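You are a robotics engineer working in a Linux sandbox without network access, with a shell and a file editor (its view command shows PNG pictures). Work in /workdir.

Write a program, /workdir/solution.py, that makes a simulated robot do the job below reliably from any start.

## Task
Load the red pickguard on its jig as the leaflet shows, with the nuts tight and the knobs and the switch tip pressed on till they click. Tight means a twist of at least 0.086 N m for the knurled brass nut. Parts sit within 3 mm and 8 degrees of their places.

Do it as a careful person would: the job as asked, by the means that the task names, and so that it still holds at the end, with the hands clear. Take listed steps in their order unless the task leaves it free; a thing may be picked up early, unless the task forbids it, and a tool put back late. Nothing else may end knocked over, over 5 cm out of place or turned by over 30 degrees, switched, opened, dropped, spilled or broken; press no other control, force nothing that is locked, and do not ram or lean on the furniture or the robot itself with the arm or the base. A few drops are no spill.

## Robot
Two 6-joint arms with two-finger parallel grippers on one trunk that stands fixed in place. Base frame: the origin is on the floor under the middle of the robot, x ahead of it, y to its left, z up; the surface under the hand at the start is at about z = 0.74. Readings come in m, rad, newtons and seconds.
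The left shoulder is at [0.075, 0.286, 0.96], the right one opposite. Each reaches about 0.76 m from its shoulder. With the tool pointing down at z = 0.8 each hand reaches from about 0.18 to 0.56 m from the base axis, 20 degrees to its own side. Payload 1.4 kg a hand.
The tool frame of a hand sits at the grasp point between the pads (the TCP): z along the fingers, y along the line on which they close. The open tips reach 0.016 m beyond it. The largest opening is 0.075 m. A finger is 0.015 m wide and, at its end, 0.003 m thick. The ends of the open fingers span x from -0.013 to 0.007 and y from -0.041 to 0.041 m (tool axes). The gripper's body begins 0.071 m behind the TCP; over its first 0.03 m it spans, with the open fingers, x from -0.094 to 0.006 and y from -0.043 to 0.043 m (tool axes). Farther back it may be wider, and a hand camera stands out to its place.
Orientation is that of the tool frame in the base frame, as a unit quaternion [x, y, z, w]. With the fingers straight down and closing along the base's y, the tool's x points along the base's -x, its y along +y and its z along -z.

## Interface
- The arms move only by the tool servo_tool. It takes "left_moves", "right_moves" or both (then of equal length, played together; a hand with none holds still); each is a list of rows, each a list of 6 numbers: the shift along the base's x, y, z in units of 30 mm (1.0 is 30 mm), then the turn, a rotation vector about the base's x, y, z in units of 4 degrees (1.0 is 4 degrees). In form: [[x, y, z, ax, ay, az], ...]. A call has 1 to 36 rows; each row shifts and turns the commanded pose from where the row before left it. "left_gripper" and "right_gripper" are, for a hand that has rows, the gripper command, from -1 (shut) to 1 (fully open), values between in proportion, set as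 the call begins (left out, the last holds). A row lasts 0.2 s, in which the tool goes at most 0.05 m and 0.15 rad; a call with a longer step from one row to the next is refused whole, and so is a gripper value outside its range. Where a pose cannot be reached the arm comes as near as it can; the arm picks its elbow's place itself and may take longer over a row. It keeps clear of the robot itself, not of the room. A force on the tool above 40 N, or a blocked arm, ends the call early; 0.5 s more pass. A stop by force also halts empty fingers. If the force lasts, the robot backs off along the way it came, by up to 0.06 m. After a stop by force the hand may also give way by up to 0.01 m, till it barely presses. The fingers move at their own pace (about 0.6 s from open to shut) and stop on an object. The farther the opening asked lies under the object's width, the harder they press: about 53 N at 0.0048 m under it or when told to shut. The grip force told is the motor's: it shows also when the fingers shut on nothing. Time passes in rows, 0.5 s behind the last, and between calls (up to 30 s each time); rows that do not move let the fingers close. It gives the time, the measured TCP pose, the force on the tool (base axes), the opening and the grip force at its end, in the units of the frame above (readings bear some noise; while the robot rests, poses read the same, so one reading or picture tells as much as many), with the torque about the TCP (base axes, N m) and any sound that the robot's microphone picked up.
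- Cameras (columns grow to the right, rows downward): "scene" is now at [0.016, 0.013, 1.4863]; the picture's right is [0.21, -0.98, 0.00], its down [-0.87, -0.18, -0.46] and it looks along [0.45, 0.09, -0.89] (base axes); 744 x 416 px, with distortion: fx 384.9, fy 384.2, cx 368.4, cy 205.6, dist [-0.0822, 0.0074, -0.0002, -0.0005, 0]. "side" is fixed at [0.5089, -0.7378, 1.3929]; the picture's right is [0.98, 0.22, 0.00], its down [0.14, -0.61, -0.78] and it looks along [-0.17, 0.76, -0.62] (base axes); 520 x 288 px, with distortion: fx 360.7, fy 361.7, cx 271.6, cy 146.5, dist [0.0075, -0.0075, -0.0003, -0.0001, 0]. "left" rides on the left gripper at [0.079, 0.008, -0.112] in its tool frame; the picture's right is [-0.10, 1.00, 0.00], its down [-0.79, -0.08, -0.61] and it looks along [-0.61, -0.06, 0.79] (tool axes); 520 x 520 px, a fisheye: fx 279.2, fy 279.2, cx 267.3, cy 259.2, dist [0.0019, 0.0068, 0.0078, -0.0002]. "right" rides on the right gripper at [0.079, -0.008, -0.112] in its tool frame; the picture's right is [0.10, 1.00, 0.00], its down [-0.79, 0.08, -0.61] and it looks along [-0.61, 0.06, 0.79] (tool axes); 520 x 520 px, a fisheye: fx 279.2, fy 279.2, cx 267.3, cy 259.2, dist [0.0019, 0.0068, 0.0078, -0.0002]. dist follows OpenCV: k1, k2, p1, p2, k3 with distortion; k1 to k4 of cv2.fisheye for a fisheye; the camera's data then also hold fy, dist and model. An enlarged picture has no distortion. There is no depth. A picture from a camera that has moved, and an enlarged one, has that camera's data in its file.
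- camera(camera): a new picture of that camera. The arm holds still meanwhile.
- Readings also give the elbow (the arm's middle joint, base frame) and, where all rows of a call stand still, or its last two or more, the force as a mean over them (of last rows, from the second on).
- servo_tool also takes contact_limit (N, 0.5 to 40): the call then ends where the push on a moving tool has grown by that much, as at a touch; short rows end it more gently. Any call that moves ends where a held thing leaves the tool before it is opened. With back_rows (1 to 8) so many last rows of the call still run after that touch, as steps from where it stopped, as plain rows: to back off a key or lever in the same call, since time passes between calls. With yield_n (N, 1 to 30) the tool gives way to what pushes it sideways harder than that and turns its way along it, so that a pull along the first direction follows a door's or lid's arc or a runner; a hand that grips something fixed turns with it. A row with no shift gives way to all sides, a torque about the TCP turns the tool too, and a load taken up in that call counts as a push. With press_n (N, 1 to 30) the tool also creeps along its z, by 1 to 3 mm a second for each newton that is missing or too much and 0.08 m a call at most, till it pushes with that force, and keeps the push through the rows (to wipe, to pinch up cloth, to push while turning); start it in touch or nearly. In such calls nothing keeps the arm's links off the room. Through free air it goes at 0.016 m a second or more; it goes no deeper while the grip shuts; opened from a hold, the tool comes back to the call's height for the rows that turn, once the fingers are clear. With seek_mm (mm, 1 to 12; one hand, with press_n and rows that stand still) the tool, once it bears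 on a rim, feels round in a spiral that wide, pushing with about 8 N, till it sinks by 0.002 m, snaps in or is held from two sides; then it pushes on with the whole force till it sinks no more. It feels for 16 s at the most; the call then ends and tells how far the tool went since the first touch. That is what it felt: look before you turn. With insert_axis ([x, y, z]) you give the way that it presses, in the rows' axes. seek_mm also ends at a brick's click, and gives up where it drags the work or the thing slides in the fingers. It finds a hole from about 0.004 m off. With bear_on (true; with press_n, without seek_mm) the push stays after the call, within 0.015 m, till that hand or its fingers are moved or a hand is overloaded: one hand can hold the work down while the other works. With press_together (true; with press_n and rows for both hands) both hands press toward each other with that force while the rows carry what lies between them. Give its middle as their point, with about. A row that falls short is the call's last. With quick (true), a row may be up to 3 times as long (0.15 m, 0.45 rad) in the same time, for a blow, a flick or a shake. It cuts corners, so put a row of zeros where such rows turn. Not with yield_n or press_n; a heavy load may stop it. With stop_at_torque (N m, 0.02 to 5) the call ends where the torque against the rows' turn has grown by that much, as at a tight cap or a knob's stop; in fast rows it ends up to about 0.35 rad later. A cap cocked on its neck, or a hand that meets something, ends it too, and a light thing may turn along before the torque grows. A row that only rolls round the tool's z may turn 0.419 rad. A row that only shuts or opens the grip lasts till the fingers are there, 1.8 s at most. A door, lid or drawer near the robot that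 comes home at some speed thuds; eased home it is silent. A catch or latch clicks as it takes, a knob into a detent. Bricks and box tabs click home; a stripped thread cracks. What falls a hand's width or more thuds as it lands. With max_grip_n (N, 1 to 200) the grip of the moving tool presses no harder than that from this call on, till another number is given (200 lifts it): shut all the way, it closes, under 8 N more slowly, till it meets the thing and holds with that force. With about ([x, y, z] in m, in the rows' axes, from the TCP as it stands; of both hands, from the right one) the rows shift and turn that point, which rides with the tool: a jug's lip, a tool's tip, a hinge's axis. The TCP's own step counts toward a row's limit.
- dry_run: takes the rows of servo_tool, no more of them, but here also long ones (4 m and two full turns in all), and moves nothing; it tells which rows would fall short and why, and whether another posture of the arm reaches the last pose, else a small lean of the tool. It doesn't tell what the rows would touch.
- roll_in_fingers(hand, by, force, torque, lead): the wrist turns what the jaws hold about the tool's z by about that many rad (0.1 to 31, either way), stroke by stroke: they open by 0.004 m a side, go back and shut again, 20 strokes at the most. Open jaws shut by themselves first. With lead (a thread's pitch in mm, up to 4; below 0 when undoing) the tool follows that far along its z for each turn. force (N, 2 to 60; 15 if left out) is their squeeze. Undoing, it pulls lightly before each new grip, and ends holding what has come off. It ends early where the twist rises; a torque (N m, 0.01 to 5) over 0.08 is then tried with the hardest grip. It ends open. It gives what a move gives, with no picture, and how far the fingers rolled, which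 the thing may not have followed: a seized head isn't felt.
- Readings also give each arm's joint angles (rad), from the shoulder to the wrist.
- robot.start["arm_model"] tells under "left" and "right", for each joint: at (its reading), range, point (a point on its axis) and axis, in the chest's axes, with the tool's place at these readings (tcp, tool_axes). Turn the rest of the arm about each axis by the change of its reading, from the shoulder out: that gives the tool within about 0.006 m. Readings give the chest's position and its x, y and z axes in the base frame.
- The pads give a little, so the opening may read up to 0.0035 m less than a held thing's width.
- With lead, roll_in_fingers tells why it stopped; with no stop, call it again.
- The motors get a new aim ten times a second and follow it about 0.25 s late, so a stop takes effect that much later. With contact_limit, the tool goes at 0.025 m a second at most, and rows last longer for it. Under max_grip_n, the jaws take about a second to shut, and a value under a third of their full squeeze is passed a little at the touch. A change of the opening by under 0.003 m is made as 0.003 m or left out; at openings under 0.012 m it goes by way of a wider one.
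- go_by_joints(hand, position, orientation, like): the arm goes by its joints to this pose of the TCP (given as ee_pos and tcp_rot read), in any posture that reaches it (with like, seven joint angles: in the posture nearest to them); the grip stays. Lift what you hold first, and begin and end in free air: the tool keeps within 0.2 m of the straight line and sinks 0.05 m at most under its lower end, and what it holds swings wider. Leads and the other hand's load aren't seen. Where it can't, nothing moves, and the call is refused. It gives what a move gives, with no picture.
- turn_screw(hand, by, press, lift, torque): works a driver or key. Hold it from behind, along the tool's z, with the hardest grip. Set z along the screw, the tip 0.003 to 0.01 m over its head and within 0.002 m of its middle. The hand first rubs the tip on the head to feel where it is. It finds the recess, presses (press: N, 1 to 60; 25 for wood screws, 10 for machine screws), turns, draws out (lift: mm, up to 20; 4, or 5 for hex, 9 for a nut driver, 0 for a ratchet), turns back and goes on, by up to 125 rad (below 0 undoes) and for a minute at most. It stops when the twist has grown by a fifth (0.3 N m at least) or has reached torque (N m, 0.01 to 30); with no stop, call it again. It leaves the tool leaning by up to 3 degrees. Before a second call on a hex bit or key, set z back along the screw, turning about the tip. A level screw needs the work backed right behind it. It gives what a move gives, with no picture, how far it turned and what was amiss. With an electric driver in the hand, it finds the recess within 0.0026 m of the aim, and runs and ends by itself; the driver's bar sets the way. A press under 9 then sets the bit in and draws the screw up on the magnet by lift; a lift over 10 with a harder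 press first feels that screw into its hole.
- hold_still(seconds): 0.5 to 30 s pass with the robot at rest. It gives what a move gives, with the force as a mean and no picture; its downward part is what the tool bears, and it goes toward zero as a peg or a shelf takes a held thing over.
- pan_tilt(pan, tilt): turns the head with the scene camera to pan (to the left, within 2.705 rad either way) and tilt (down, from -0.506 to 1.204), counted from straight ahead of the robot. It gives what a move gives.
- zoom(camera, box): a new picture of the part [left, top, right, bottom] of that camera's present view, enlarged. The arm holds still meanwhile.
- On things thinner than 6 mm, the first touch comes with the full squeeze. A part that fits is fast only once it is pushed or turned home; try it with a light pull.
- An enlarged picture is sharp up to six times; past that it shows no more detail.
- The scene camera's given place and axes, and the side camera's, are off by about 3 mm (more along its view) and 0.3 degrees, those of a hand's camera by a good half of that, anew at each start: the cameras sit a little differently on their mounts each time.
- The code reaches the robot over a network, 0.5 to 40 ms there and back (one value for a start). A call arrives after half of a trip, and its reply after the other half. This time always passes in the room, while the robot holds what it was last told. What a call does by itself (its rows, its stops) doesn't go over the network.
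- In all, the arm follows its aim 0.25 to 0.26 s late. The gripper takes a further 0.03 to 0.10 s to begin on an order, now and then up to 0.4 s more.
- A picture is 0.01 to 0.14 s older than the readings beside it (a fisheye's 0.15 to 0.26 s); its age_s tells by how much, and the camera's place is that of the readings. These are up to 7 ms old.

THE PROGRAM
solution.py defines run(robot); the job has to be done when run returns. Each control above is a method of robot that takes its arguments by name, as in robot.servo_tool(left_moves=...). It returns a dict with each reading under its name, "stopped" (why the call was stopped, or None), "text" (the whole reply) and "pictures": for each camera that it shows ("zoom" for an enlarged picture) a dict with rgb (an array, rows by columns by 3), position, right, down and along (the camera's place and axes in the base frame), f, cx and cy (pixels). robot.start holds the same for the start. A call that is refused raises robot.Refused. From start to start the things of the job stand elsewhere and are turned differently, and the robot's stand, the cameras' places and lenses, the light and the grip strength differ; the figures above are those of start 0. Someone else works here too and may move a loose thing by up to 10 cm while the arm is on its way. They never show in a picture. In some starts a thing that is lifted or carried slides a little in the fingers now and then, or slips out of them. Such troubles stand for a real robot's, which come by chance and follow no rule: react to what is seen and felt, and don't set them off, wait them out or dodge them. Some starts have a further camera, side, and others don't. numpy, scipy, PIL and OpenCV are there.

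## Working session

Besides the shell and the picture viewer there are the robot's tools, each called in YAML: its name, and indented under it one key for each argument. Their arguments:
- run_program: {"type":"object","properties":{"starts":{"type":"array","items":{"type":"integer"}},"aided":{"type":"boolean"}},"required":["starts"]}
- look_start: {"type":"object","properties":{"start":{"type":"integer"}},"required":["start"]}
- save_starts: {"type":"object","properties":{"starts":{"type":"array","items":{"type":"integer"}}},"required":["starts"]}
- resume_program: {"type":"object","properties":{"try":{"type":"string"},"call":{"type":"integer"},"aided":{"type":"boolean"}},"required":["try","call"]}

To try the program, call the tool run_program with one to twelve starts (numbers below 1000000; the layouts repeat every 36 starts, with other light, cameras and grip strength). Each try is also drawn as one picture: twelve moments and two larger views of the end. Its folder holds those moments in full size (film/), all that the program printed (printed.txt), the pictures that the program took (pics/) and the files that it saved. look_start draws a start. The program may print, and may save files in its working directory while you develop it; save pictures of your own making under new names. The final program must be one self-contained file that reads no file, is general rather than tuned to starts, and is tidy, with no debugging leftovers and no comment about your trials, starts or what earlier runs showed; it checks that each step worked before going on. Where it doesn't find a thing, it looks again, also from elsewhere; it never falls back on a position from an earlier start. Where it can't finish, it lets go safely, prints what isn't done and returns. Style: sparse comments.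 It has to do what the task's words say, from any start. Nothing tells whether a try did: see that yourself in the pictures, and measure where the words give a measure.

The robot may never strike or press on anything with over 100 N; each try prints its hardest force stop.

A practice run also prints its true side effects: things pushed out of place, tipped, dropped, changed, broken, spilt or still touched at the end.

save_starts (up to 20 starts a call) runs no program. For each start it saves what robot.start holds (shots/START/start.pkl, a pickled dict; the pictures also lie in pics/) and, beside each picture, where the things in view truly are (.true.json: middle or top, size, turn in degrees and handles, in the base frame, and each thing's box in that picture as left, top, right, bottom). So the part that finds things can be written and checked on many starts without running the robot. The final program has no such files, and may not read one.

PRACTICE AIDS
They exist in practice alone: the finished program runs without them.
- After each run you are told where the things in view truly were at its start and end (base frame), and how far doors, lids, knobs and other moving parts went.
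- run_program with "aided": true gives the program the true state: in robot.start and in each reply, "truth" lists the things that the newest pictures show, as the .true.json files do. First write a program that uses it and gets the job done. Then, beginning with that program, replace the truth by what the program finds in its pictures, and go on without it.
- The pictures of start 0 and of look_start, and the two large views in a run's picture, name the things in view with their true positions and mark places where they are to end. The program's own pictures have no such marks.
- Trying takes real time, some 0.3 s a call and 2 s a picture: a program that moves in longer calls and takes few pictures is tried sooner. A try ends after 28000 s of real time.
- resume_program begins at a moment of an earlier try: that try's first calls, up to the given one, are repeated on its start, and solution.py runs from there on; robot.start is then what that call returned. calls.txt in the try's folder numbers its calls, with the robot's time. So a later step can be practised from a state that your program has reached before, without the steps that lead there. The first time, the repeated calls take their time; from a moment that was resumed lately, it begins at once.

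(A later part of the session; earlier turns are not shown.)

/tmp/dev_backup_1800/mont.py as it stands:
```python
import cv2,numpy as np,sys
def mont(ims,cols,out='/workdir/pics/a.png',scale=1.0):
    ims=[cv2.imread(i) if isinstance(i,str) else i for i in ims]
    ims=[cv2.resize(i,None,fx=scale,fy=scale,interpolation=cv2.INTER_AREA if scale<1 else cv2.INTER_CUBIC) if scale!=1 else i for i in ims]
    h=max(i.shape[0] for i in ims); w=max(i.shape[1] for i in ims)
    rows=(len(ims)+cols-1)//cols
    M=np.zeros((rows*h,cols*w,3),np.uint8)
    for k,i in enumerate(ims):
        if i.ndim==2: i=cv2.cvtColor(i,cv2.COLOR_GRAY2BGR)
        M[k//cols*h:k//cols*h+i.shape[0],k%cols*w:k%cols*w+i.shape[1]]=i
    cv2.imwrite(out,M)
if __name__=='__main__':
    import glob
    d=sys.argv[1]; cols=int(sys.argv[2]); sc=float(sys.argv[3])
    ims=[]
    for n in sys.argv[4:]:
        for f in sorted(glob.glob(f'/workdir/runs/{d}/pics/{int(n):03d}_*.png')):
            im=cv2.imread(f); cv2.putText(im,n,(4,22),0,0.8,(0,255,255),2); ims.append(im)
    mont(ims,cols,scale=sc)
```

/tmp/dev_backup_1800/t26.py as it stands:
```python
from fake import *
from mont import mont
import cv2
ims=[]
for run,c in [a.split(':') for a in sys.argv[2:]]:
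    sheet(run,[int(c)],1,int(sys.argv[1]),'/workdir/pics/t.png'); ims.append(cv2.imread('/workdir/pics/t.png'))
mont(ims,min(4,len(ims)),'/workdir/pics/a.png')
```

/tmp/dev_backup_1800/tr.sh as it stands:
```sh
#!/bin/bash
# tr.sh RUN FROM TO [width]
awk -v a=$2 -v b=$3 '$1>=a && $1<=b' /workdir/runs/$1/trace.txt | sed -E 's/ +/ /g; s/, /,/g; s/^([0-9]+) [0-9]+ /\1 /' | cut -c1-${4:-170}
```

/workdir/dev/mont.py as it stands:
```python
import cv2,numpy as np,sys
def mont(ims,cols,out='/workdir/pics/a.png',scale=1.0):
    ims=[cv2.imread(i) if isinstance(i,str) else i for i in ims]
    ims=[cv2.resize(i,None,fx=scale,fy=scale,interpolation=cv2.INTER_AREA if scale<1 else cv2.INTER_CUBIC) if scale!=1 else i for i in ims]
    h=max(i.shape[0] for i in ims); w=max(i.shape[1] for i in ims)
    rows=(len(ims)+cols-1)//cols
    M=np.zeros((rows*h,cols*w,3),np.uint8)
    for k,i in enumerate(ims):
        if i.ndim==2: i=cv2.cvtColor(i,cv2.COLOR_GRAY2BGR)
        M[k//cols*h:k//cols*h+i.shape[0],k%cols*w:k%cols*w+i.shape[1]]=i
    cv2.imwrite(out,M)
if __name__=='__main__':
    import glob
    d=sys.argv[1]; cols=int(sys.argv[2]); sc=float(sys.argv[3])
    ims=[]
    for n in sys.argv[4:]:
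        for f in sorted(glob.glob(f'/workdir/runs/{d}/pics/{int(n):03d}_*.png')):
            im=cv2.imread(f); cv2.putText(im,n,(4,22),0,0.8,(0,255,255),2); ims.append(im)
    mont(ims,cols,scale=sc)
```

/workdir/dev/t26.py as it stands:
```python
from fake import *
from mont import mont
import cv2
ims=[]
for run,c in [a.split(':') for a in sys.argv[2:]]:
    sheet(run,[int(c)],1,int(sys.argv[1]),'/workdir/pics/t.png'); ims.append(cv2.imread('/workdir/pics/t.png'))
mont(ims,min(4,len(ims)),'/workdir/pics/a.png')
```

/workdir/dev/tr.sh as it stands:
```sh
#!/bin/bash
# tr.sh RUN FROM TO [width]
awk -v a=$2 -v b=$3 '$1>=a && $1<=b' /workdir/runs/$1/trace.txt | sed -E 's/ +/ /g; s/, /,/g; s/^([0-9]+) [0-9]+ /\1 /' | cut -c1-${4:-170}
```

```bash
cd /workdir/dev
grep -n "STEP\|PICK\|FAILED\|SEATED" ../runs/036_start37/trace.txt | tail -14 | cut -c1-130; ./tr.sh 036_start37 1590 1711 150 | grep -v 'fit \(fit_mounted\|match\|refit\)' | tail -42
```

```text
950:1128 1644    check_seated (1) SEATED knob [0.5, 0.4, 0.0] [-0.0, -0.0, -0.0]
951:1128 1644 STEP 16 knob
952:1128 1644 PICK knob right [280.5, -225.5, 740.0] w 19.0 lean -0 final
986:1169 1686    check_seated (1) SEATED knob [0.2, -0.1, 0.0] [0.0, -0.0, 0.0]
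987:1169 1686 STEP 17 knob
988:1169 1686 PICK knob right [428.0, -189.4, 740.0] w 19.0 lean -0 final
1034:1224 1739    check_seated (1) SEATED knob [1.0, -0.1, -0.9] [0.0, 0.0, 0.0]
1035:1224 1739 STEP 18 switch tip
1043:1227 1757 PICK lying switch tip left [280.8, 278.3, 740.9] w 11.8 lean -22 final
1063:1243 1789 PICK switch tip left [226.7, 444.8, 740.2] w 11.8 lean -0 final
1186:1507 1981 FAILED Failed('the switch tip does not go into its place')
1197:1524 1999 STEP 18 switch tip
1205:1526 2012 PICK switch tip left [232.3, 301.2, 740.5] w 11.8 lean 12 final
1294:1709 2152    check_seated (1) SEATED switch tip [0.0, 0.0, -0.7] [0.0, 0.0, 0.0]
1596 settle (6) err 0.9 at [1.2,-0.9,1.8] [-0.2,-0.1,-0.1]
1598 fit see_held sup 0.59 n 11 [-0.3,0.0,0.1] [0.0,0.1,0.0]
1598 sight (2) part-point [0.1,-1.3,2.9] 0.1
1606 settle (8) err 0.3 at [0.2,0.0,1.0] [0.1,0.1,-0.3]
1618 feel False -0.2,0.3,-0.4 -0.0,0.3,-0.8 0.2,0.2,-1.3 0.2,0.2,-1.3 0.3,0.2,-1.3 0.3,0.2,-1.4 0.0,0.2,-1.6 0.1,-0.1,-1.5 0.1,-0.1,-1.6 0.1,-0.1,-1.6
1620 fit see_held sup 0.67 n 11 [-0.0,0.1,-0.1] [-0.0,0.0,0.0]
1620 sight (2) part-point [0.6,-0.7,-2.1] 0.1
1621 move (1) [-1.0,0.7,-3.2] [0.2,0.2,-0.0]
1624 settle (3) err 0.5 at [1.2,-0.5,1.9] [-0.2,-0.3,-0.1]
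1626 fit see_held sup 0.62 n 11 [0.0,0.2,-0.2] [-0.0,0.1,0.0]
1626 sight (2) part-point [1.2,-0.8,1.0] 0.2
1631 settle (5) err 0.4 at [1.1,-0.7,2.3] [-0.8,0.3,-0.0]
1643 feel False 1.0,-0.6,2.0 0.9,-0.6,2.1 0.8,-0.5,1.9 0.8,-0.5,1.9 0.7,-0.5,1.8 0.9,-0.6,1.7 0.8,-0.5,1.7 0.8,-0.5,1.7 0.8,-0.5,1.6 0.3,-0.0,1.8 0.8,
1645 fit see_held sup 0.50 n 11 [-0.1,0.0,0.0] [0.0,0.0,0.0]
1645 sight (2) part-point [-0.8,-2.8,0.3] 0.2
1646 move (1) [1.2,-0.1,-4.1] [0.2,0.1,0.0]
1652 settle (6) err 0.7 at [1.9,-1.0,3.8] [-0.2,-0.1,0.1]
1654 fit see_held sup 0.61 n 11 [0.2,-0.1,0.0] [0.0,-0.0,-0.0]
1654 sight (2) part-point [1.7,-0.4,5.1] 0.2
1662 settle (8) err 2.0 at [2.6,-1.3,2.2] [-0.1,-0.3,-0.0]
1674 feel False 2.4,-1.1,1.5 2.1,-1.0,1.4 2.1,-1.0,1.4 1.8,-0.9,1.4 1.6,-0.8,1.2 1.6,-0.8,1.2 1.7,-0.8,1.2 1.5,-0.9,1.1 1.1,-0.4,1.1 0.9,-0.3,1.0 1.0,
1676 fit see_held sup 0.57 n 11 [-0.3,0.0,0.0] [-0.0,0.0,0.0]
1676 sight (2) part-point [2.2,-1.2,0.5] 0.2
1677 move (1) [1.5,0.2,-0.4] [-0.0,-0.2,-0.1]
1683 settle (6) err 1.0 at [1.7,-0.6,2.1] [-0.3,-0.2,-0.1]
1685 fit see_held sup 0.64 n 11 [0.0,-0.1,-0.1] [-0.1,0.0,-0.0]
1685 sight (2) part-point [2.0,-1.9,0.8] 0.2
1693 settle (8) err 0.8 at [1.3,-0.6,1.3] [0.3,-0.1,-0.1]
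1701 feel True 0.0,-0.5,-0.4 -0.5,-0.1,-1.3 0.1,-0.5,-1.4 -0.4,-0.2,-1.7 -0.3,-0.1,-1.9 -0.0,-0.3,-1.8 -0.2,-0.2,-1.9 -0.0,-0.3,-2.0 [0.7,0.5,-0.1]
1702 descend (1) f 1.5 above 5.0 z 17.5 F [-1.0,1.0,6.6] 
1703 fit see_held sup 0.63 n 12 [0.1,0.1,-0.1] [-0.0,0.0,-0.0]
1703 sight (1) part-point [0.1,-0.2,-3.6] 0.1
1704 descend (1) f 5 above 1.1 z 16.4 F [-0.6,0.0,7.8] 
1705 ! servo_tool heard: snap
1705 descend (1) f 9 above -2.8 z 11.6 F [-0.8,0.2,10.6] snap
1707 grip (1) 21.6
1708 move (1) [0.9,-0.7,-1.6] [-0.1,-0.2,-0.2]
1709 sight (1) 
1709 fit check_seated sup 0.69 n 40 [1.0,0.2,-0.7] [0.3,0.1,-0.1]
1709 check_seated (1) SEATED switch tip [0.0,0.0,-0.7] [0.0,0.0,0.0]
1711 PRINT Done: the pickguard is loaded.
1711 real 2295 cpu 120
```

```bash
cd /workdir/dev; python t26.py 460 036_start37:1598 036_start37:1620 036_start37:1645 036_start37:1685 036_start37:1703 036_start37:1709 036_start42:1310 036_start44:1420
```

```text
(no output)
```

View /workdir/pics/a.png

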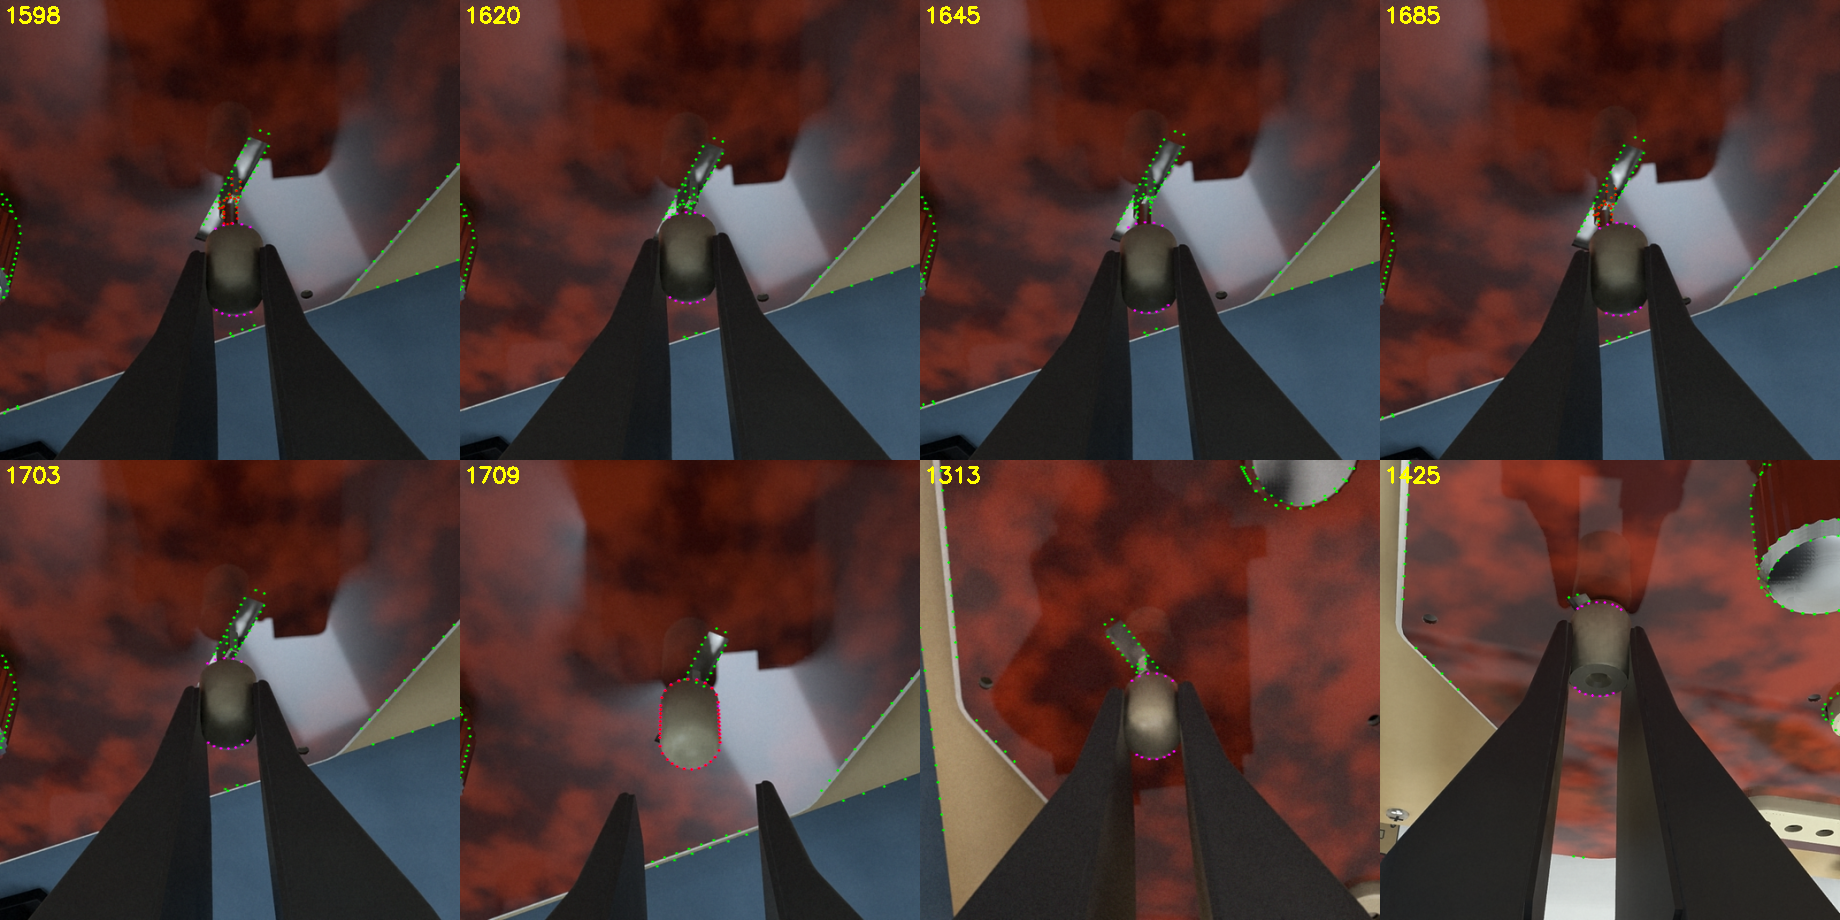

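```bash
cd /workdir/dev; cat > ins.sh <<'E'
#!/bin/bash
# ins.sh RUN FROM TO : one line per insertion attempt
./tr.sh $1 $2 $3 400 | awk '/PICK|FAILED|SEATED|descend/{print substr($0,1,110); next} / feel /{n=split($0,a," "); f=$1" "$3" "$4" .. "a[n-1]" "a[n]; next} / sight /{ if(f){print f" | sight "$5; f=""} else pre=$5}'
E
chmod +x ins.sh; ./ins.sh 036_start42 1270 1860; ./ins.sh 036_start52 2250 2440;  ./ins.sh 036_start53 2780 2930
```

```text
1273 PICK switch tip left [330.1,-130.9,740.1] w 11.8 lean -0 final
1311 False -1.2,0.4,-0.3 .. -0.7,0.2,-1.5 [0.5,1.5,1.0] | sight [-0.8,0.0,-0.0]
1338 False -0.1,-0.1,1.3 .. -0.9,0.4,-1.4 [1.2,1.1,0.0] | sight [-1.2,0.2,-0.3]
1364 False 0.5,-0.4,2.5 .. -0.1,-0.2,2.0 [-0.0,0.5,0.2] | sight [0.9,-0.3,3.3]
1389 descend (1) f 1.5 above 6.0 z 18.5 F [-0.9,0.7,4.7] 
1388 True 0.1,-0.3,-0.3 .. -0.3,-0.0,-2.2 [0.1,0.6,0.1] | sight [-0.9,-0.5,-0.6]
1416 False 0.2,-0.6,-0.1 .. -1.0,0.6,-1.2 [0.8,1.3,-0.0] | sight [-1.4,0.2,0.0]
1446 False 0.2,-0.3,1.2 .. -0.1,-0.2,-0.6 [0.5,0.3,-0.2] | sight [-1.1,-0.4,0.3]
1475 False -1.2,0.1,0.7 .. -1.0,0.2,-0.2 [0.5,-0.1,-0.3] | sight [0.1,0.1,0.7]
1506 False -1.1,0.7,-0.0 .. -0.9,0.7,-1.3 [0.4,0.7,-0.2] | sight [-0.3,0.7,-0.1]
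1537 False 0.3,-0.1,1.6 .. 0.5,-0.2,0.2 [0.2,1.0,-0.1] | sight [-1.3,-0.3,0.4]
1563 False -0.3,-0.3,0.7 .. -0.1,-0.0,-0.3 [0.6,0.8,-0.0] | sight [-1.8,-0.0,0.2]
1565 FAILED Failed('the switch tip does not go into its place')
1585 PICK switch tip left [231.6,237.9,740.5] w 11.8 lean 12 final
1615 False 1.2,-1.0,2.5 .. 1.0,-0.8,1.8 [-0.0,0.3,1.0] | sight [0.7,-0.9,2.4]
1643 False -1.8,1.6,-0.4 .. -1.0,0.9,-1.6 [0.3,0.1,-0.4] | sight [-1.4,1.8,0.1]
1674 False 0.9,-0.8,2.1 .. 0.2,-0.3,1.1 [0.1,0.6,-0.2] | sight [0.8,-0.5,3.3]
1700 False 0.0,-0.0,0.3 .. 0.1,-0.1,0.0 [0.5,0.2,0.2] | sight [0.6,0.5,2.7]
1725 False 0.4,-0.4,1.8 .. 0.7,-0.6,1.3 [0.4,-0.2,-0.0] | sight [1.4,-0.8,2.3]
1756 False 0.7,-1.1,0.6 .. -0.6,0.3,-1.9 [0.9,0.2,-0.0] | sight [-0.1,1.9,-0.0]
1786 False 0.3,-0.3,1.1 .. 0.0,0.2,0.5 [-0.0,0.4,0.0] | sight [-0.1,-1.0,1.9]
1803 descend (1) f 1.5 above 5.2 z 17.6 F [-0.2,0.4,7.3] 
1802 True -1.2,0.9,1.0 .. -0.2,0.5,-2.3 [0.4,0.1,-0.1] | sight [1.0,1.6,-1.6]
1830 False -0.1,0.0,0.7 .. 0.0,0.4,-1.7 [0.1,0.4,0.2] | sight [0.8,1.7,-0.9]
1855 False 0.7,-0.7,1.6 .. -0.7,-0.1,-1.4 [0.4,0.5,-0.1] | sight [0.9,1.3,-1.1]
1857 FAILED Failed('the switch tip does not go into its place')
2258 False 0.9,2.8,1.5 .. 0.0,0.0,-1.8 [0.7,-0.3,0.4] | sight [0.1,-0.2,-1.9]
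2289 False 0.6,2.2,2.2 .. 0.5,0.8,1.5 [-1.0,-2.3,0.2] | sight [7.8,-2.3,0.4]
2316 descend (1) f 1.5 above 1.3 z 14.0 F [0.5,0.2,3.3] 
2315 True 0.2,1.3,1.4 .. -0.4,-0.3,-2.1 [0.4,0.2,0.1] | sight [-1.0,-0.7,-13.0]
2318 descend (1) f 5 above 0.9 z 13.0 F [-0.7,0.5,7.2] 
2319 descend (1) f 9 above -0.4 z 10.6 F [-0.6,0.7,10.2] snap
2323 check_seated (1) SEATED knob [0.1,-0.3,0.2] [0.0,-0.0,0.0]
2326 PICK lying switch tip left [356.4,414.6,741.0] w 11.8 lean -0 via [280.8,248.5]
2342 PICK lying switch tip left [281.9,247.4,740.0] w 11.8 lean -30 final
2364 PICK switch tip left [282.5,246.3,740.3] w 11.8 lean -0 final
2404 False 0.2,-0.0,0.1 .. 0.2,0.4,-1.0 [0.9,1.2,0.3] | sight [1.2,0.3,-0.8]
2429 descend (1) f 1.5 above 6.1 z 18.6 F [-1.1,-0.5,6.1] 
2428 True 1.4,0.5,1.0 .. 0.5,0.6,-2.0 [0.5,1.8,-0.4] | sight [0.8,-0.6,-4.0]
2431 descend (1) f 5 above 1.8 z 18.2 F [0.2,-0.2,8.8] 
2432 descend (1) f 9 above -3.0 z 13.2 F [-1.1,-0.8,11.8] snap
2436 check_seated (1) SEATED switch tip [0.0,0.0,1.0] [0.0,0.0,0.0]
2792 PICK switch tip left [332.5,345.6,740.3] w 11.8 lean 12 final
2820 descend (1) f 1.5 above 4.2 z 16.7 F [1.1,-1.2,6.8] 
2819 True -0.9,0.5,-1.0 .. -0.1,0.2,-2.1 [0.5,0.1,0.1] | sight [0.2,-0.2,-3.0]
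2850 False 0.6,0.1,1.8 .. -0.1,0.8,-1.3 [-0.1,0.5,-0.5] | sight [0.1,-0.5,-2.5]
2872 descend (1) f 1.5 above 4.1 z 16.6 F [-0.3,-1.2,6.2] 
2871 True -0.8,0.1,-1.1 .. -0.6,0.3,-2.1 [-0.0,0.2,-0.5] | sight [0.1,-0.9,-3.1]
2898 False -0.3,0.5,2.4 .. -0.0,1.0,-1.8 [-0.5,0.6,-0.2] | sight [0.4,-0.6,-3.0]
2920 descend (1) f 1.5 above 3.9 z 16.4 F [-1.9,1.1,3.1] 
2919 True 2.3,-0.9,2.3 .. -0.1,0.0,-2.0 [-0.0,0.2,-0.4] | sight [-0.1,0.6,-3.3]
2922 descend (1) f 5 above 0.1 z 14.5 F [2.5,-0.2,9.5] 
2923 descend (1) f 9 above -2.5 z 10.0 F [1.1,-1.2,10.8] snap
2927 check_seated (1) SEATED switch tip [0.0,0.0,0.1] [0.0,0.0,0.0]
```

```bash
cd /workdir/dev; wc -l p*.py; cat p8_job.py
```

```text
   142 p0_kin.py
    68 p1_cam.py
   141 p2_shape.py
   118 p3_fit.py
   171 p4_things.py
    53 p5_find.py
   129 p5_g_detect.py
   255 p6_arm.py
   269 p7_plan.py
   321 p8_job.py
   412 p9_job.py
    11 p9z_run.py
  2090 total


# From the jig's middle: the bench's corners, and where other people's things and the wall stand, with their heights.
BENCH_LOW, BENCH_HIGH = np.array([-0.225, -0.425]), np.array([0.35, 0.4])
NEIGHBOURS = [((-1, 0.41), (1, 2), 0.02), ((0.04, 0.42), (1, 2), 0.09), ((0.16, 0.44), (1, 2), 0.27),
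              ((-1, -2), (1, -0.43), 0.06), ((0.1, -2), (1, -0.422), 0.12), ((0.14, -2), (1, -0.58), 0.27),
              ((0.365, -2), (1, 2), 1.0)]

# Each step: kind, where on the jig, and in mm the height of its base when home and where it first touches.
Step = namedtuple("Step", "kind spot seat entry")
STEPS = ([Step(COIL, spot, -8.0, 0.0) for spot in COIL_SPOTS] + [Step(COVER, spot, -5.0, 10.3) for spot in COIL_SPOTS]
         + [Step(POT, spot, -8.0, 0.0) for spot in POT_SPOTS] + [Step(SWITCH, SWITCH_SPOT, -24.0, 0.0)]
         + [Step(GUARD, (0, 0, 0), 5.0, 28.0)] + [Step(NUT, spot, 13.0, 28.0) for spot in POT_SPOTS]
         + [Step(KNOB, spot, 13.7, 28.0) for spot in POT_SPOTS] + [Step(TIP, SWITCH_SPOT, 13.5, 21.7)])
GUARD_TOP = 0.0073
TIGHT = 0.16


def above(T, height):
    return shifted(T, [0, 0, height])


class Bench:
    """What is known of the things on the bench, and the ways of looking at them."""

    def __init__(self, robot):
        self.robot = robot
        self.arms = [Arm(robot, side) for side in SIDES]
        self.active, self.load, self.hold, self.started, self.way_back = None, None, None, None, []
        self.loose, self.mounted, self.fixtures, self.gone, self.failures = [], [], {}, [], 0

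    def things(self):
        return self.mounted + self.loose + list(self.fixtures.values())

    def relief(self, *without):
        return Relief(self.ground, [thing for thing in self.things() if thing not in without and thing is not self.load])

    def missing(self):
        names = [step.kind.name for step in STEPS[len(self.mounted) - 1:]]
        for thing in self.loose:
            names.remove(thing.name)
        return names

    def park(self):
        arm = self.active
        if arm:
            arm.drift = np.eye(4)
            try:
                path = route(arm, PARKED[arm.side], self.relief(), arm.opening)
            except Failed:
                arm.follow(self.way_back)
                path = route(arm, PARKED[arm.side], self.relief(), arm.opening)
            if not arm.follow(path):
                raise Failed("the %s arm was stopped on its way" % arm.side)
            self.active = None

    def travel(self, arm, T, opening=None):
        if self.active is not arm:
            self.park()
            self.active = arm
        load = apply(self.hold, self.load.shape.corners) if self.load else None
        widest = arm.width if self.load else max(arm.opening, opening or 0)
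        path = route(arm, arm.joints(T), self.relief(), widest, load)
        self.way_back = path[::-1] + [arm.q]
        if not arm.follow(path, still=3, **({} if opening is None else arm.grip_options(opening))):
            raise Failed("the %s arm was stopped on its way" % arm.side)

    def scene_view(self, middle=None, zoom=4.0):
        if middle is None:
            view = self.wide = View(self.robot.camera(camera="scene")["pictures"]["scene"])
        else:
            size = np.array([self.wide.w, self.wide.h])
            middle = np.clip(middle, size / zoom / 2, size - size / zoom / 2)
            frame = np.r_[middle - size / zoom / 2, middle + size / zoom / 2]
            view = View(self.robot.zoom(camera="scene", box=frame.tolist())["pictures"]["zoom"])
        view.T = self.scene_error @ view.T
        return view

    def find_jig(self):
        self.jig, self.scene_error = Thing(JIG, flat_pose(0.45, 0.1, JIG_TOP, 0)), np.eye(4)
        for pan in (0.15, -0.3, 0.6):
            self.robot.pan_tilt(pan=pan, tilt=1.05)
            flat = level_view([self.scene_view()], JIG_TOP, (0.1, -0.5), (0.85, 0.7), 0.0015)
            start = best_shift(flat, [turned(self.jig.pose, a, self.jig.centre()) for a in np.arange(-5, 6) * 0.03],
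                               lambda *_: JIG.shape.edges, 0.35, 2)[1]
            views = [self.scene_view(self.wide.project(apply(start, [dx, 0, 0])), 4.4) for dx in (-0.08, 0.08)]
            fit = fit_pose(views, lambda *_: JIG.shape.edges, start, start, [0.01] * 3 + [0.008, 0.008, 0.03], (16, 12, 8, 5, 3, 2.5))
            if fit.support > 0.4:
                break
        else:
            raise Failed("the jig is not in view")
        self.wood = wood_tone(self.wide, Thing(JIG, fit.pose))
        self.lay_out(flat_pose(*fit.pose[:2, 3], JIG_TOP, yaw_of(fit.pose)))
        self.scene_error = self.jig.pose @ inv(fit.pose)

    def lay_out(self, T):
        self.jig.pose, self.mounted = T, [self.jig]
        self.low, self.high = T[:2, 3] + BENCH_LOW, T[:2, 3] + BENCH_HIGH
        self.ground = np.full(MAP_SIZE, TABLE, np.float32)
        for low, high, height in NEIGHBOURS:
            (x0, y0), (x1, y1) = np.maximum(map_cells(T[:2, 3] + [low, high]), 0)
            self.ground[x0:x1, y0:y1] = TABLE + height

    def bench_views(self):
        """Enlarged pictures from the head that together show the whole bench."""
        wide = self.scene_view()
        grid = np.mgrid[self.low[0]:self.high[0] + 0.04:0.02, self.low[1] - 0.03:self.high[1] + 0.04:0.02].reshape(2, -1).T
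        uv = wide.project(raised(grid[grid[:, 0] > SLAB_HIGH[0] + 0.02], TABLE))
        tile, views = np.array([wide.w, wide.h]) / 4 - 14, []
        for row in np.arange(uv[:, 1].min(), uv[:, 1].max(), tile[1]):
            band = uv[(uv[:, 1] > row - 8) & (uv[:, 1] < row + tile[1] + 8), 0]
            views += [self.scene_view(np.array([column, row]) + tile / 2) for column in np.arange(band.min(), band.max(), tile[0])]
        return views

    def find_large(self, flat, kind, place, turns, reach):
        thing = Thing(kind, self.jig.pose @ pose(place))
        tries = [turned(thing.pose, a, thing.pose[:3, 3]) for a in turns]
        thing.pose = best_shift(flat, tries, lambda view, T: visible_edges(view, thing, T, self.things()), reach, 2)[1]
        fit = fit_thing(flat, thing, self.things(), world_prior(thing.pose, [0.005, 0.005, 0.0005], [0.002, 0.002, 0.05]), (6, 4, 2.5, 2.5))
        thing.pose = fit.pose
        return thing, fit.support

    def survey(self):
        """Finds all that is not on the jig anew, with the head's camera."""
        self.park()
        views, known = self.bench_views(), self.loose
        self.loose = [self.started] if self.started else []
        flat = level_view(views, TABLE, self.low - 0.03, self.high + 0.05, 0.001)
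        for name in ("leaflet", "bar"):
            self.fixtures.pop(name, None)
        if GUARD.name in self.missing():
            guard, support = self.find_large(flat, GUARD, (0, 0.15, -0.0085), np.arange(-20, 21) * 0.03, 0.3)
            if support > 0.4:
                self.loose.append(guard)
                self.fixtures["stand"] = Thing(STAND, guard.pose)
        self.fixtures["leaflet"] = self.find_large(flat, LEAFLET, (0.18, 0, -0.03), np.arange(-8, 9) * 0.02, 0.16)[0]
        bar, support = self.find_large(flat, BAR, (-0.12, -0.24, -0.03), np.arange(0, PI, 0.04), 0.15)
        if support > 0.3:
            self.fixtures["bar"] = bar
        self.search(views, self.low, self.high, self.wood)
        self.loose = [thing for thing in self.loose if thing.kind is GUARD or not thing.near(self.gone, 0.005)]
        for thing in known:
            out_of_sight = self.hidden(apply(thing.pose, thing.shape.corners)).mean() > 0.2
            if out_of_sight and thing.name in self.missing() and not thing.near(self.loose, 0.015):
                self.loose.append(thing)

    def hidden(self, pts):
        """Which points the head can't see."""
        eye = self.wide.T[:3, 3]
        return np.any([SLAB.hides(eye, pts)] + [thing.shape.hides(apply(inv(thing.pose), eye), apply(inv(thing.pose), pts))
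                                               for thing in [self.jig, *self.fixtures.values()]], 0)

    def search(self, views, low, high, wood):
        for support in [None] + [thing for thing in self.things() if thing.name in TOPS]:
            corners = np.array([low, high]) if support is None else apply(support.pose, support.shape.corners)[:, :2]
            start, end = np.maximum(low, corners.min(0)), np.minimum(high, corners.max(0))
            if self.missing() and (end - start > 0.01).all():
                self.loose += find_parts(views, start, end, self.missing(), self.things(), wood, support)

    def viewpoints(self, arm, points, line):
        """For each point a random tool pose whose camera sees it along line, and which of these poses are safe."""
        tools = random_tools(len(points), 0.9)
        turns, distances = tools[:, :3, :3], np.linspace(0.2, 0.3, len(points))
        tools[:, :3, 3] = points - np.einsum("nij,nj->ni", turns, CAMERA_PLACE + np.outer(distances, line))
        q = arm.rough_joints(tools)
        keep = np.flatnonzero((joint_margin(q) > 0.12) & (q[:, 2] > 0.9) & (turns[:, 2] @ line < -0.55))
        clear = self.relief().room(tools[keep], FULL_OPENING, 25) > 0.04
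        return tools, keep[clear & (body_gap(arm, tools[keep], FULL_OPENING) > 0.03)]

    def go_over(self, point, slant=0.05):
        """Brings a hand's camera over a point, as nearly at this slant as it gets; gives that arm, if there is one."""
        line, options = unit(np.array([-0.26, 0, 0.97])), []
        for arm in self.arms:
            tools, keep = self.viewpoints(arm, np.tile(point, (4000, 1)), line)
            costs = (np.abs(np.arccos(-tools[keep, 2, :3] @ line) - slant)
                     + 0.05 * np.abs(arm.rough_joints(tools[keep])[:, 5]) + 0.15 * (arm is not self.active))
            options += [(cost, arm, T) for cost, T in zip(costs, tools[keep])]
        if options:
            _, arm, T = min(options, key=lambda option: option[0])
            arm.drift = np.eye(4)
            self.travel(arm, T, FULL_OPENING)
            return arm

    def look_round(self, name=None):
        """Looks for missing parts with the hands' cameras where the head can't see; for a named one, everywhere."""
        relief, patch, places = self.relief(), np.mgrid[-0.05:0.06:0.02, -0.06:0.07:0.02, 0:1].reshape(3, -1).T, []
        for x in np.linspace(self.low[0] + 0.055, self.high[0] - 0.06, 4):
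            for y in np.linspace(self.low[1] + 0.07, self.high[1] - 0.07, 6):
                pts = patch + [x, y, TABLE]
                if np.mean(relief.height(pts, 1) < TABLE + 0.05) > 0.3:
                    places.append((np.mean(self.hidden(pts) & (relief.height(pts, 1) < TABLE + 0.002)) < 0.15, y > 0.1, x, y))
        if name and self.gone and self.gone[-1].name == name:
            places.append((False, -1, *self.gone[-1].centre()[:2]))
        for plain, _, x, y in sorted(places):
            enough = any(thing.name == name for thing in self.loose) if name else plain or not self.missing()
            if enough:
                return
            point = np.array([x, y, TABLE])
            if arm := self.go_over(point):
                self.search([arm.picture(point, 0.125)], np.maximum(self.low, point[:2] - 0.1),
                            np.minimum(self.high, point[:2] + 0.1), arm.wood)

    def fit_mounted(self, view, point, shift, turn, reach=0.0, reaches=(18, 12, 8, 5, 3, 2.5)):
        """Fits the jig with what is on it to a picture; the pose that it gives is that of point."""
        frame = start = pose(point)
        samples = np.vstack([carried(visible_edges(view, thing, thing.pose, self.things()), inv(frame) @ thing.pose)
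                             for thing in self.mounted])
        if reach:
            tries = [above(turned(frame, a, point), h) for a in np.arange(-2, 3) * turn / 2 for h in (-0.7 * reach, 0, 0.7 * reach)]
            start = best_shift(view, tries, lambda *_: samples, 2.2 * reach, 4)[1]
        return fit_pose([view], lambda *_: samples, frame if start is None else start, frame, [shift] * 3 + [turn] * 3, reaches)

    def calibrate(self, arm):
        """Looks at the jig from many sides to learn where this arm's hand truly is."""
        points = self.jig.pose[:3, 3] + np.random.default_rng(2).uniform([-0.1, -0.07, 0], [0.06, 0.07, 0], (3000, 3))
        tools, keep = self.viewpoints(arm, points, np.array([-0.48, 0, 0.88]))
        q = arm.rough_joints(tools)
        chosen = [keep[np.abs(q[keep, 4:]).sum(1).argmin()]]
        while len(chosen) < 9:
            gaps = np.linalg.norm((q[keep, None] - q[chosen]) * [3, 1.5, 1, 1, 1, 0.7], axis=-1).min(1)
            chosen.append(keep[gaps.argmax()])
        sightings, good, woods, here = [], [], [], q[chosen[0]]
        while chosen:
            i = chosen.pop(int(np.abs(q[chosen] - here).max(1).argmin()))
            here = q[i]
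            try:
                self.travel(arm, tools[i], FULL_OPENING)
            except Failed:
                continue
            view, sure = arm.picture(points[i], 0.12), len(good) >= 4
            fit = self.fit_mounted(view, points[i], 0.03, 0.03 if sure else 0.11, 0.006 if sure else 0.018)
            if fit.support > 0.45 and fit.count > 80:
                spread = np.linalg.inv(fit.info + np.eye(6)) + np.diag([0.0003] * 3 + [0.0015] * 3) ** 2
                sightings.append((fit.support, view, inv(view.T) @ fit.pose, pose(points[i]), np.linalg.inv(np.linalg.cholesky(spread))))
                good = [seen[1:] for seen in sightings if seen[0] > 0.8 * max(seen[0] for seen in sightings)]
                woods.append(wood_tone(view, self.jig))
                misfit = arm.calibrate(good)
        if len(good) < 5 or misfit > 2.5:
            raise Failed("the %s hand's camera can't make out the jig" % arm.side)
        arm.wood = np.median(woods, 0)

    def match(self, view, thing, kind, reach, span):
        """The best fit of a kind near where a thing is known to be, turned by up to span."""
        others, step = [other for other in self.things() if other is not thing], min(0.003 / kind.shape.radius, 0.26)
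        trial = Thing(kind, thing.pose if kind is thing.kind else flat_pose(*thing.centre()[:2], self.level(thing), yaw_of(thing.pose)))
        turns = np.arange(-int(span / step), int(span / step) + 1) * step
        starts = [best_shift(view, [turned(trial.pose, a, trial.centre()) for a in group],
                             lambda view, T: visible_edges(view, trial, T, others), reach)
                  for group in np.array_split(turns, int(np.ceil(len(turns) / max(3, len(turns) / 8))))]
        starts = [trial.pose] + [T for _, T in sorted(starts, key=lambda pair: -pair[0])[:3] if T is not None]
        return max((fit_thing(view, trial, others, world_prior(T, [0.005, 0.005, 0.0015], [0.008, 0.008, 0.1]), (10, 7, 5, 3, 2.5), T)
                    for T in starts), key=lambda fit: fit.support)

    def level(self, thing):
        return apply(thing.pose, thing.shape.corners)[:, 2].min()

    def see_loose(self, arm, thing, reach=0.014):
        """Looks at a thing under the hand and corrects its pose."""
        view = arm.picture(thing.centre(), thing.shape.radius + reach + 0.006)
        fit = self.match(view, thing, thing.kind, reach, PI if thing.kind is POT else 0.1 * (thing.kind.period > 0))
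        if fit.support < 0.37:
            self.forget(thing)
        thing.pose = fit.pose

    def inspect(self, thing, reach=0.014):
        """Looks at a thing from above, where it shows best whether it stands or lies, and which way round."""
        arm = self.go_over(thing.centre())
        if arm:
            view = arm.picture(thing.centre(), thing.shape.radius + reach + 0.012)
            kinds = [thing.kind] + [kind for kind in PARTS + FALLEN if part_name(kind) == thing.name and kind is not thing.kind]
            fits = [(self.match(view, thing, kind, reach, kind.period / 2), kind) for kind in kinds]
            fit, kind = max(fits, key=lambda pair: pair[0].support - 0.12 * any(pair[1] is kind for kind in FALLEN))
            if fit.support < 0.37 or colour_misfit(view, Thing(kind, fit.pose), arm.wood) > 16:
                self.forget(thing)
            thing.become(kind, fit.pose)

    def forget(self, thing):
        self.loose.remove(thing)
        self.gone.append(thing)
        self.started = None if thing is self.started else self.started
        raise Failed("the %s is not where it was" % thing.name)

    def see_held(self, view, wide=False):
        """Corrects where the part lies in the fingers."""
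        thing, frame = self.load, view.tool @ pose((0, 0, 0.01))
        if view.width < 0.003:
            raise Failed("the %s has slipped out" % thing.name)
        inner = inv(frame) @ view.tool @ self.hold

        def edges(view, T):
            return carried(visible_edges(view, thing, T @ inner, self.things()), inner)

        fit = fit_pose([view], edges, frame, frame, [0.0007] * 3 + [0.02] * 3, (18, 13, 9, 6, 4, 2.5) if wide else (8, 5, 3, 2.5))
        thing.pose = fit.pose @ inner
        self.hold = inv(view.tool) @ thing.pose
        return fit

    def refit(self, view, thing):
        """Corrects the place and heading of a part that stands on the jig, within the play that it has there."""
        sigma = world_prior(thing.pose, [0.0005, 0.0005, 0.00005], [0.0005, 0.0005, 0.02])
        fit = fit_thing(view, thing, self.things(), sigma, (6, 4, 3, 2.5))
        if fit.support > 0.4 and fit.count > 50 and norm(fit.pose[:2, 3] - thing.seat[:2, 3]) < 0.0015:
            thing.pose = fit.pose

    def sight(self, arm, point, radius, target=None, wide=False):
        """One picture that ties the hand to the jig, and the held part to the hand."""
        view = arm.picture(point, radius)
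        if self.load:
            self.load.pose = view.tool @ self.hold
        fit = self.fit_mounted(view, point, 0.002, 0.004)
        if fit.support < 0.3:
            fit = self.fit_mounted(view, point, 0.004, 0.004, 0.004)
        if fit.support < 0.3:
            raise Failed("the jig can't be made out")
        arm.drift = pose(point) @ inv(fit.pose) @ arm.drift
        arm.place_view(view)
        if self.load:
            self.see_held(view, wide)
        if target:
            self.refit(view, target)
        return view
```

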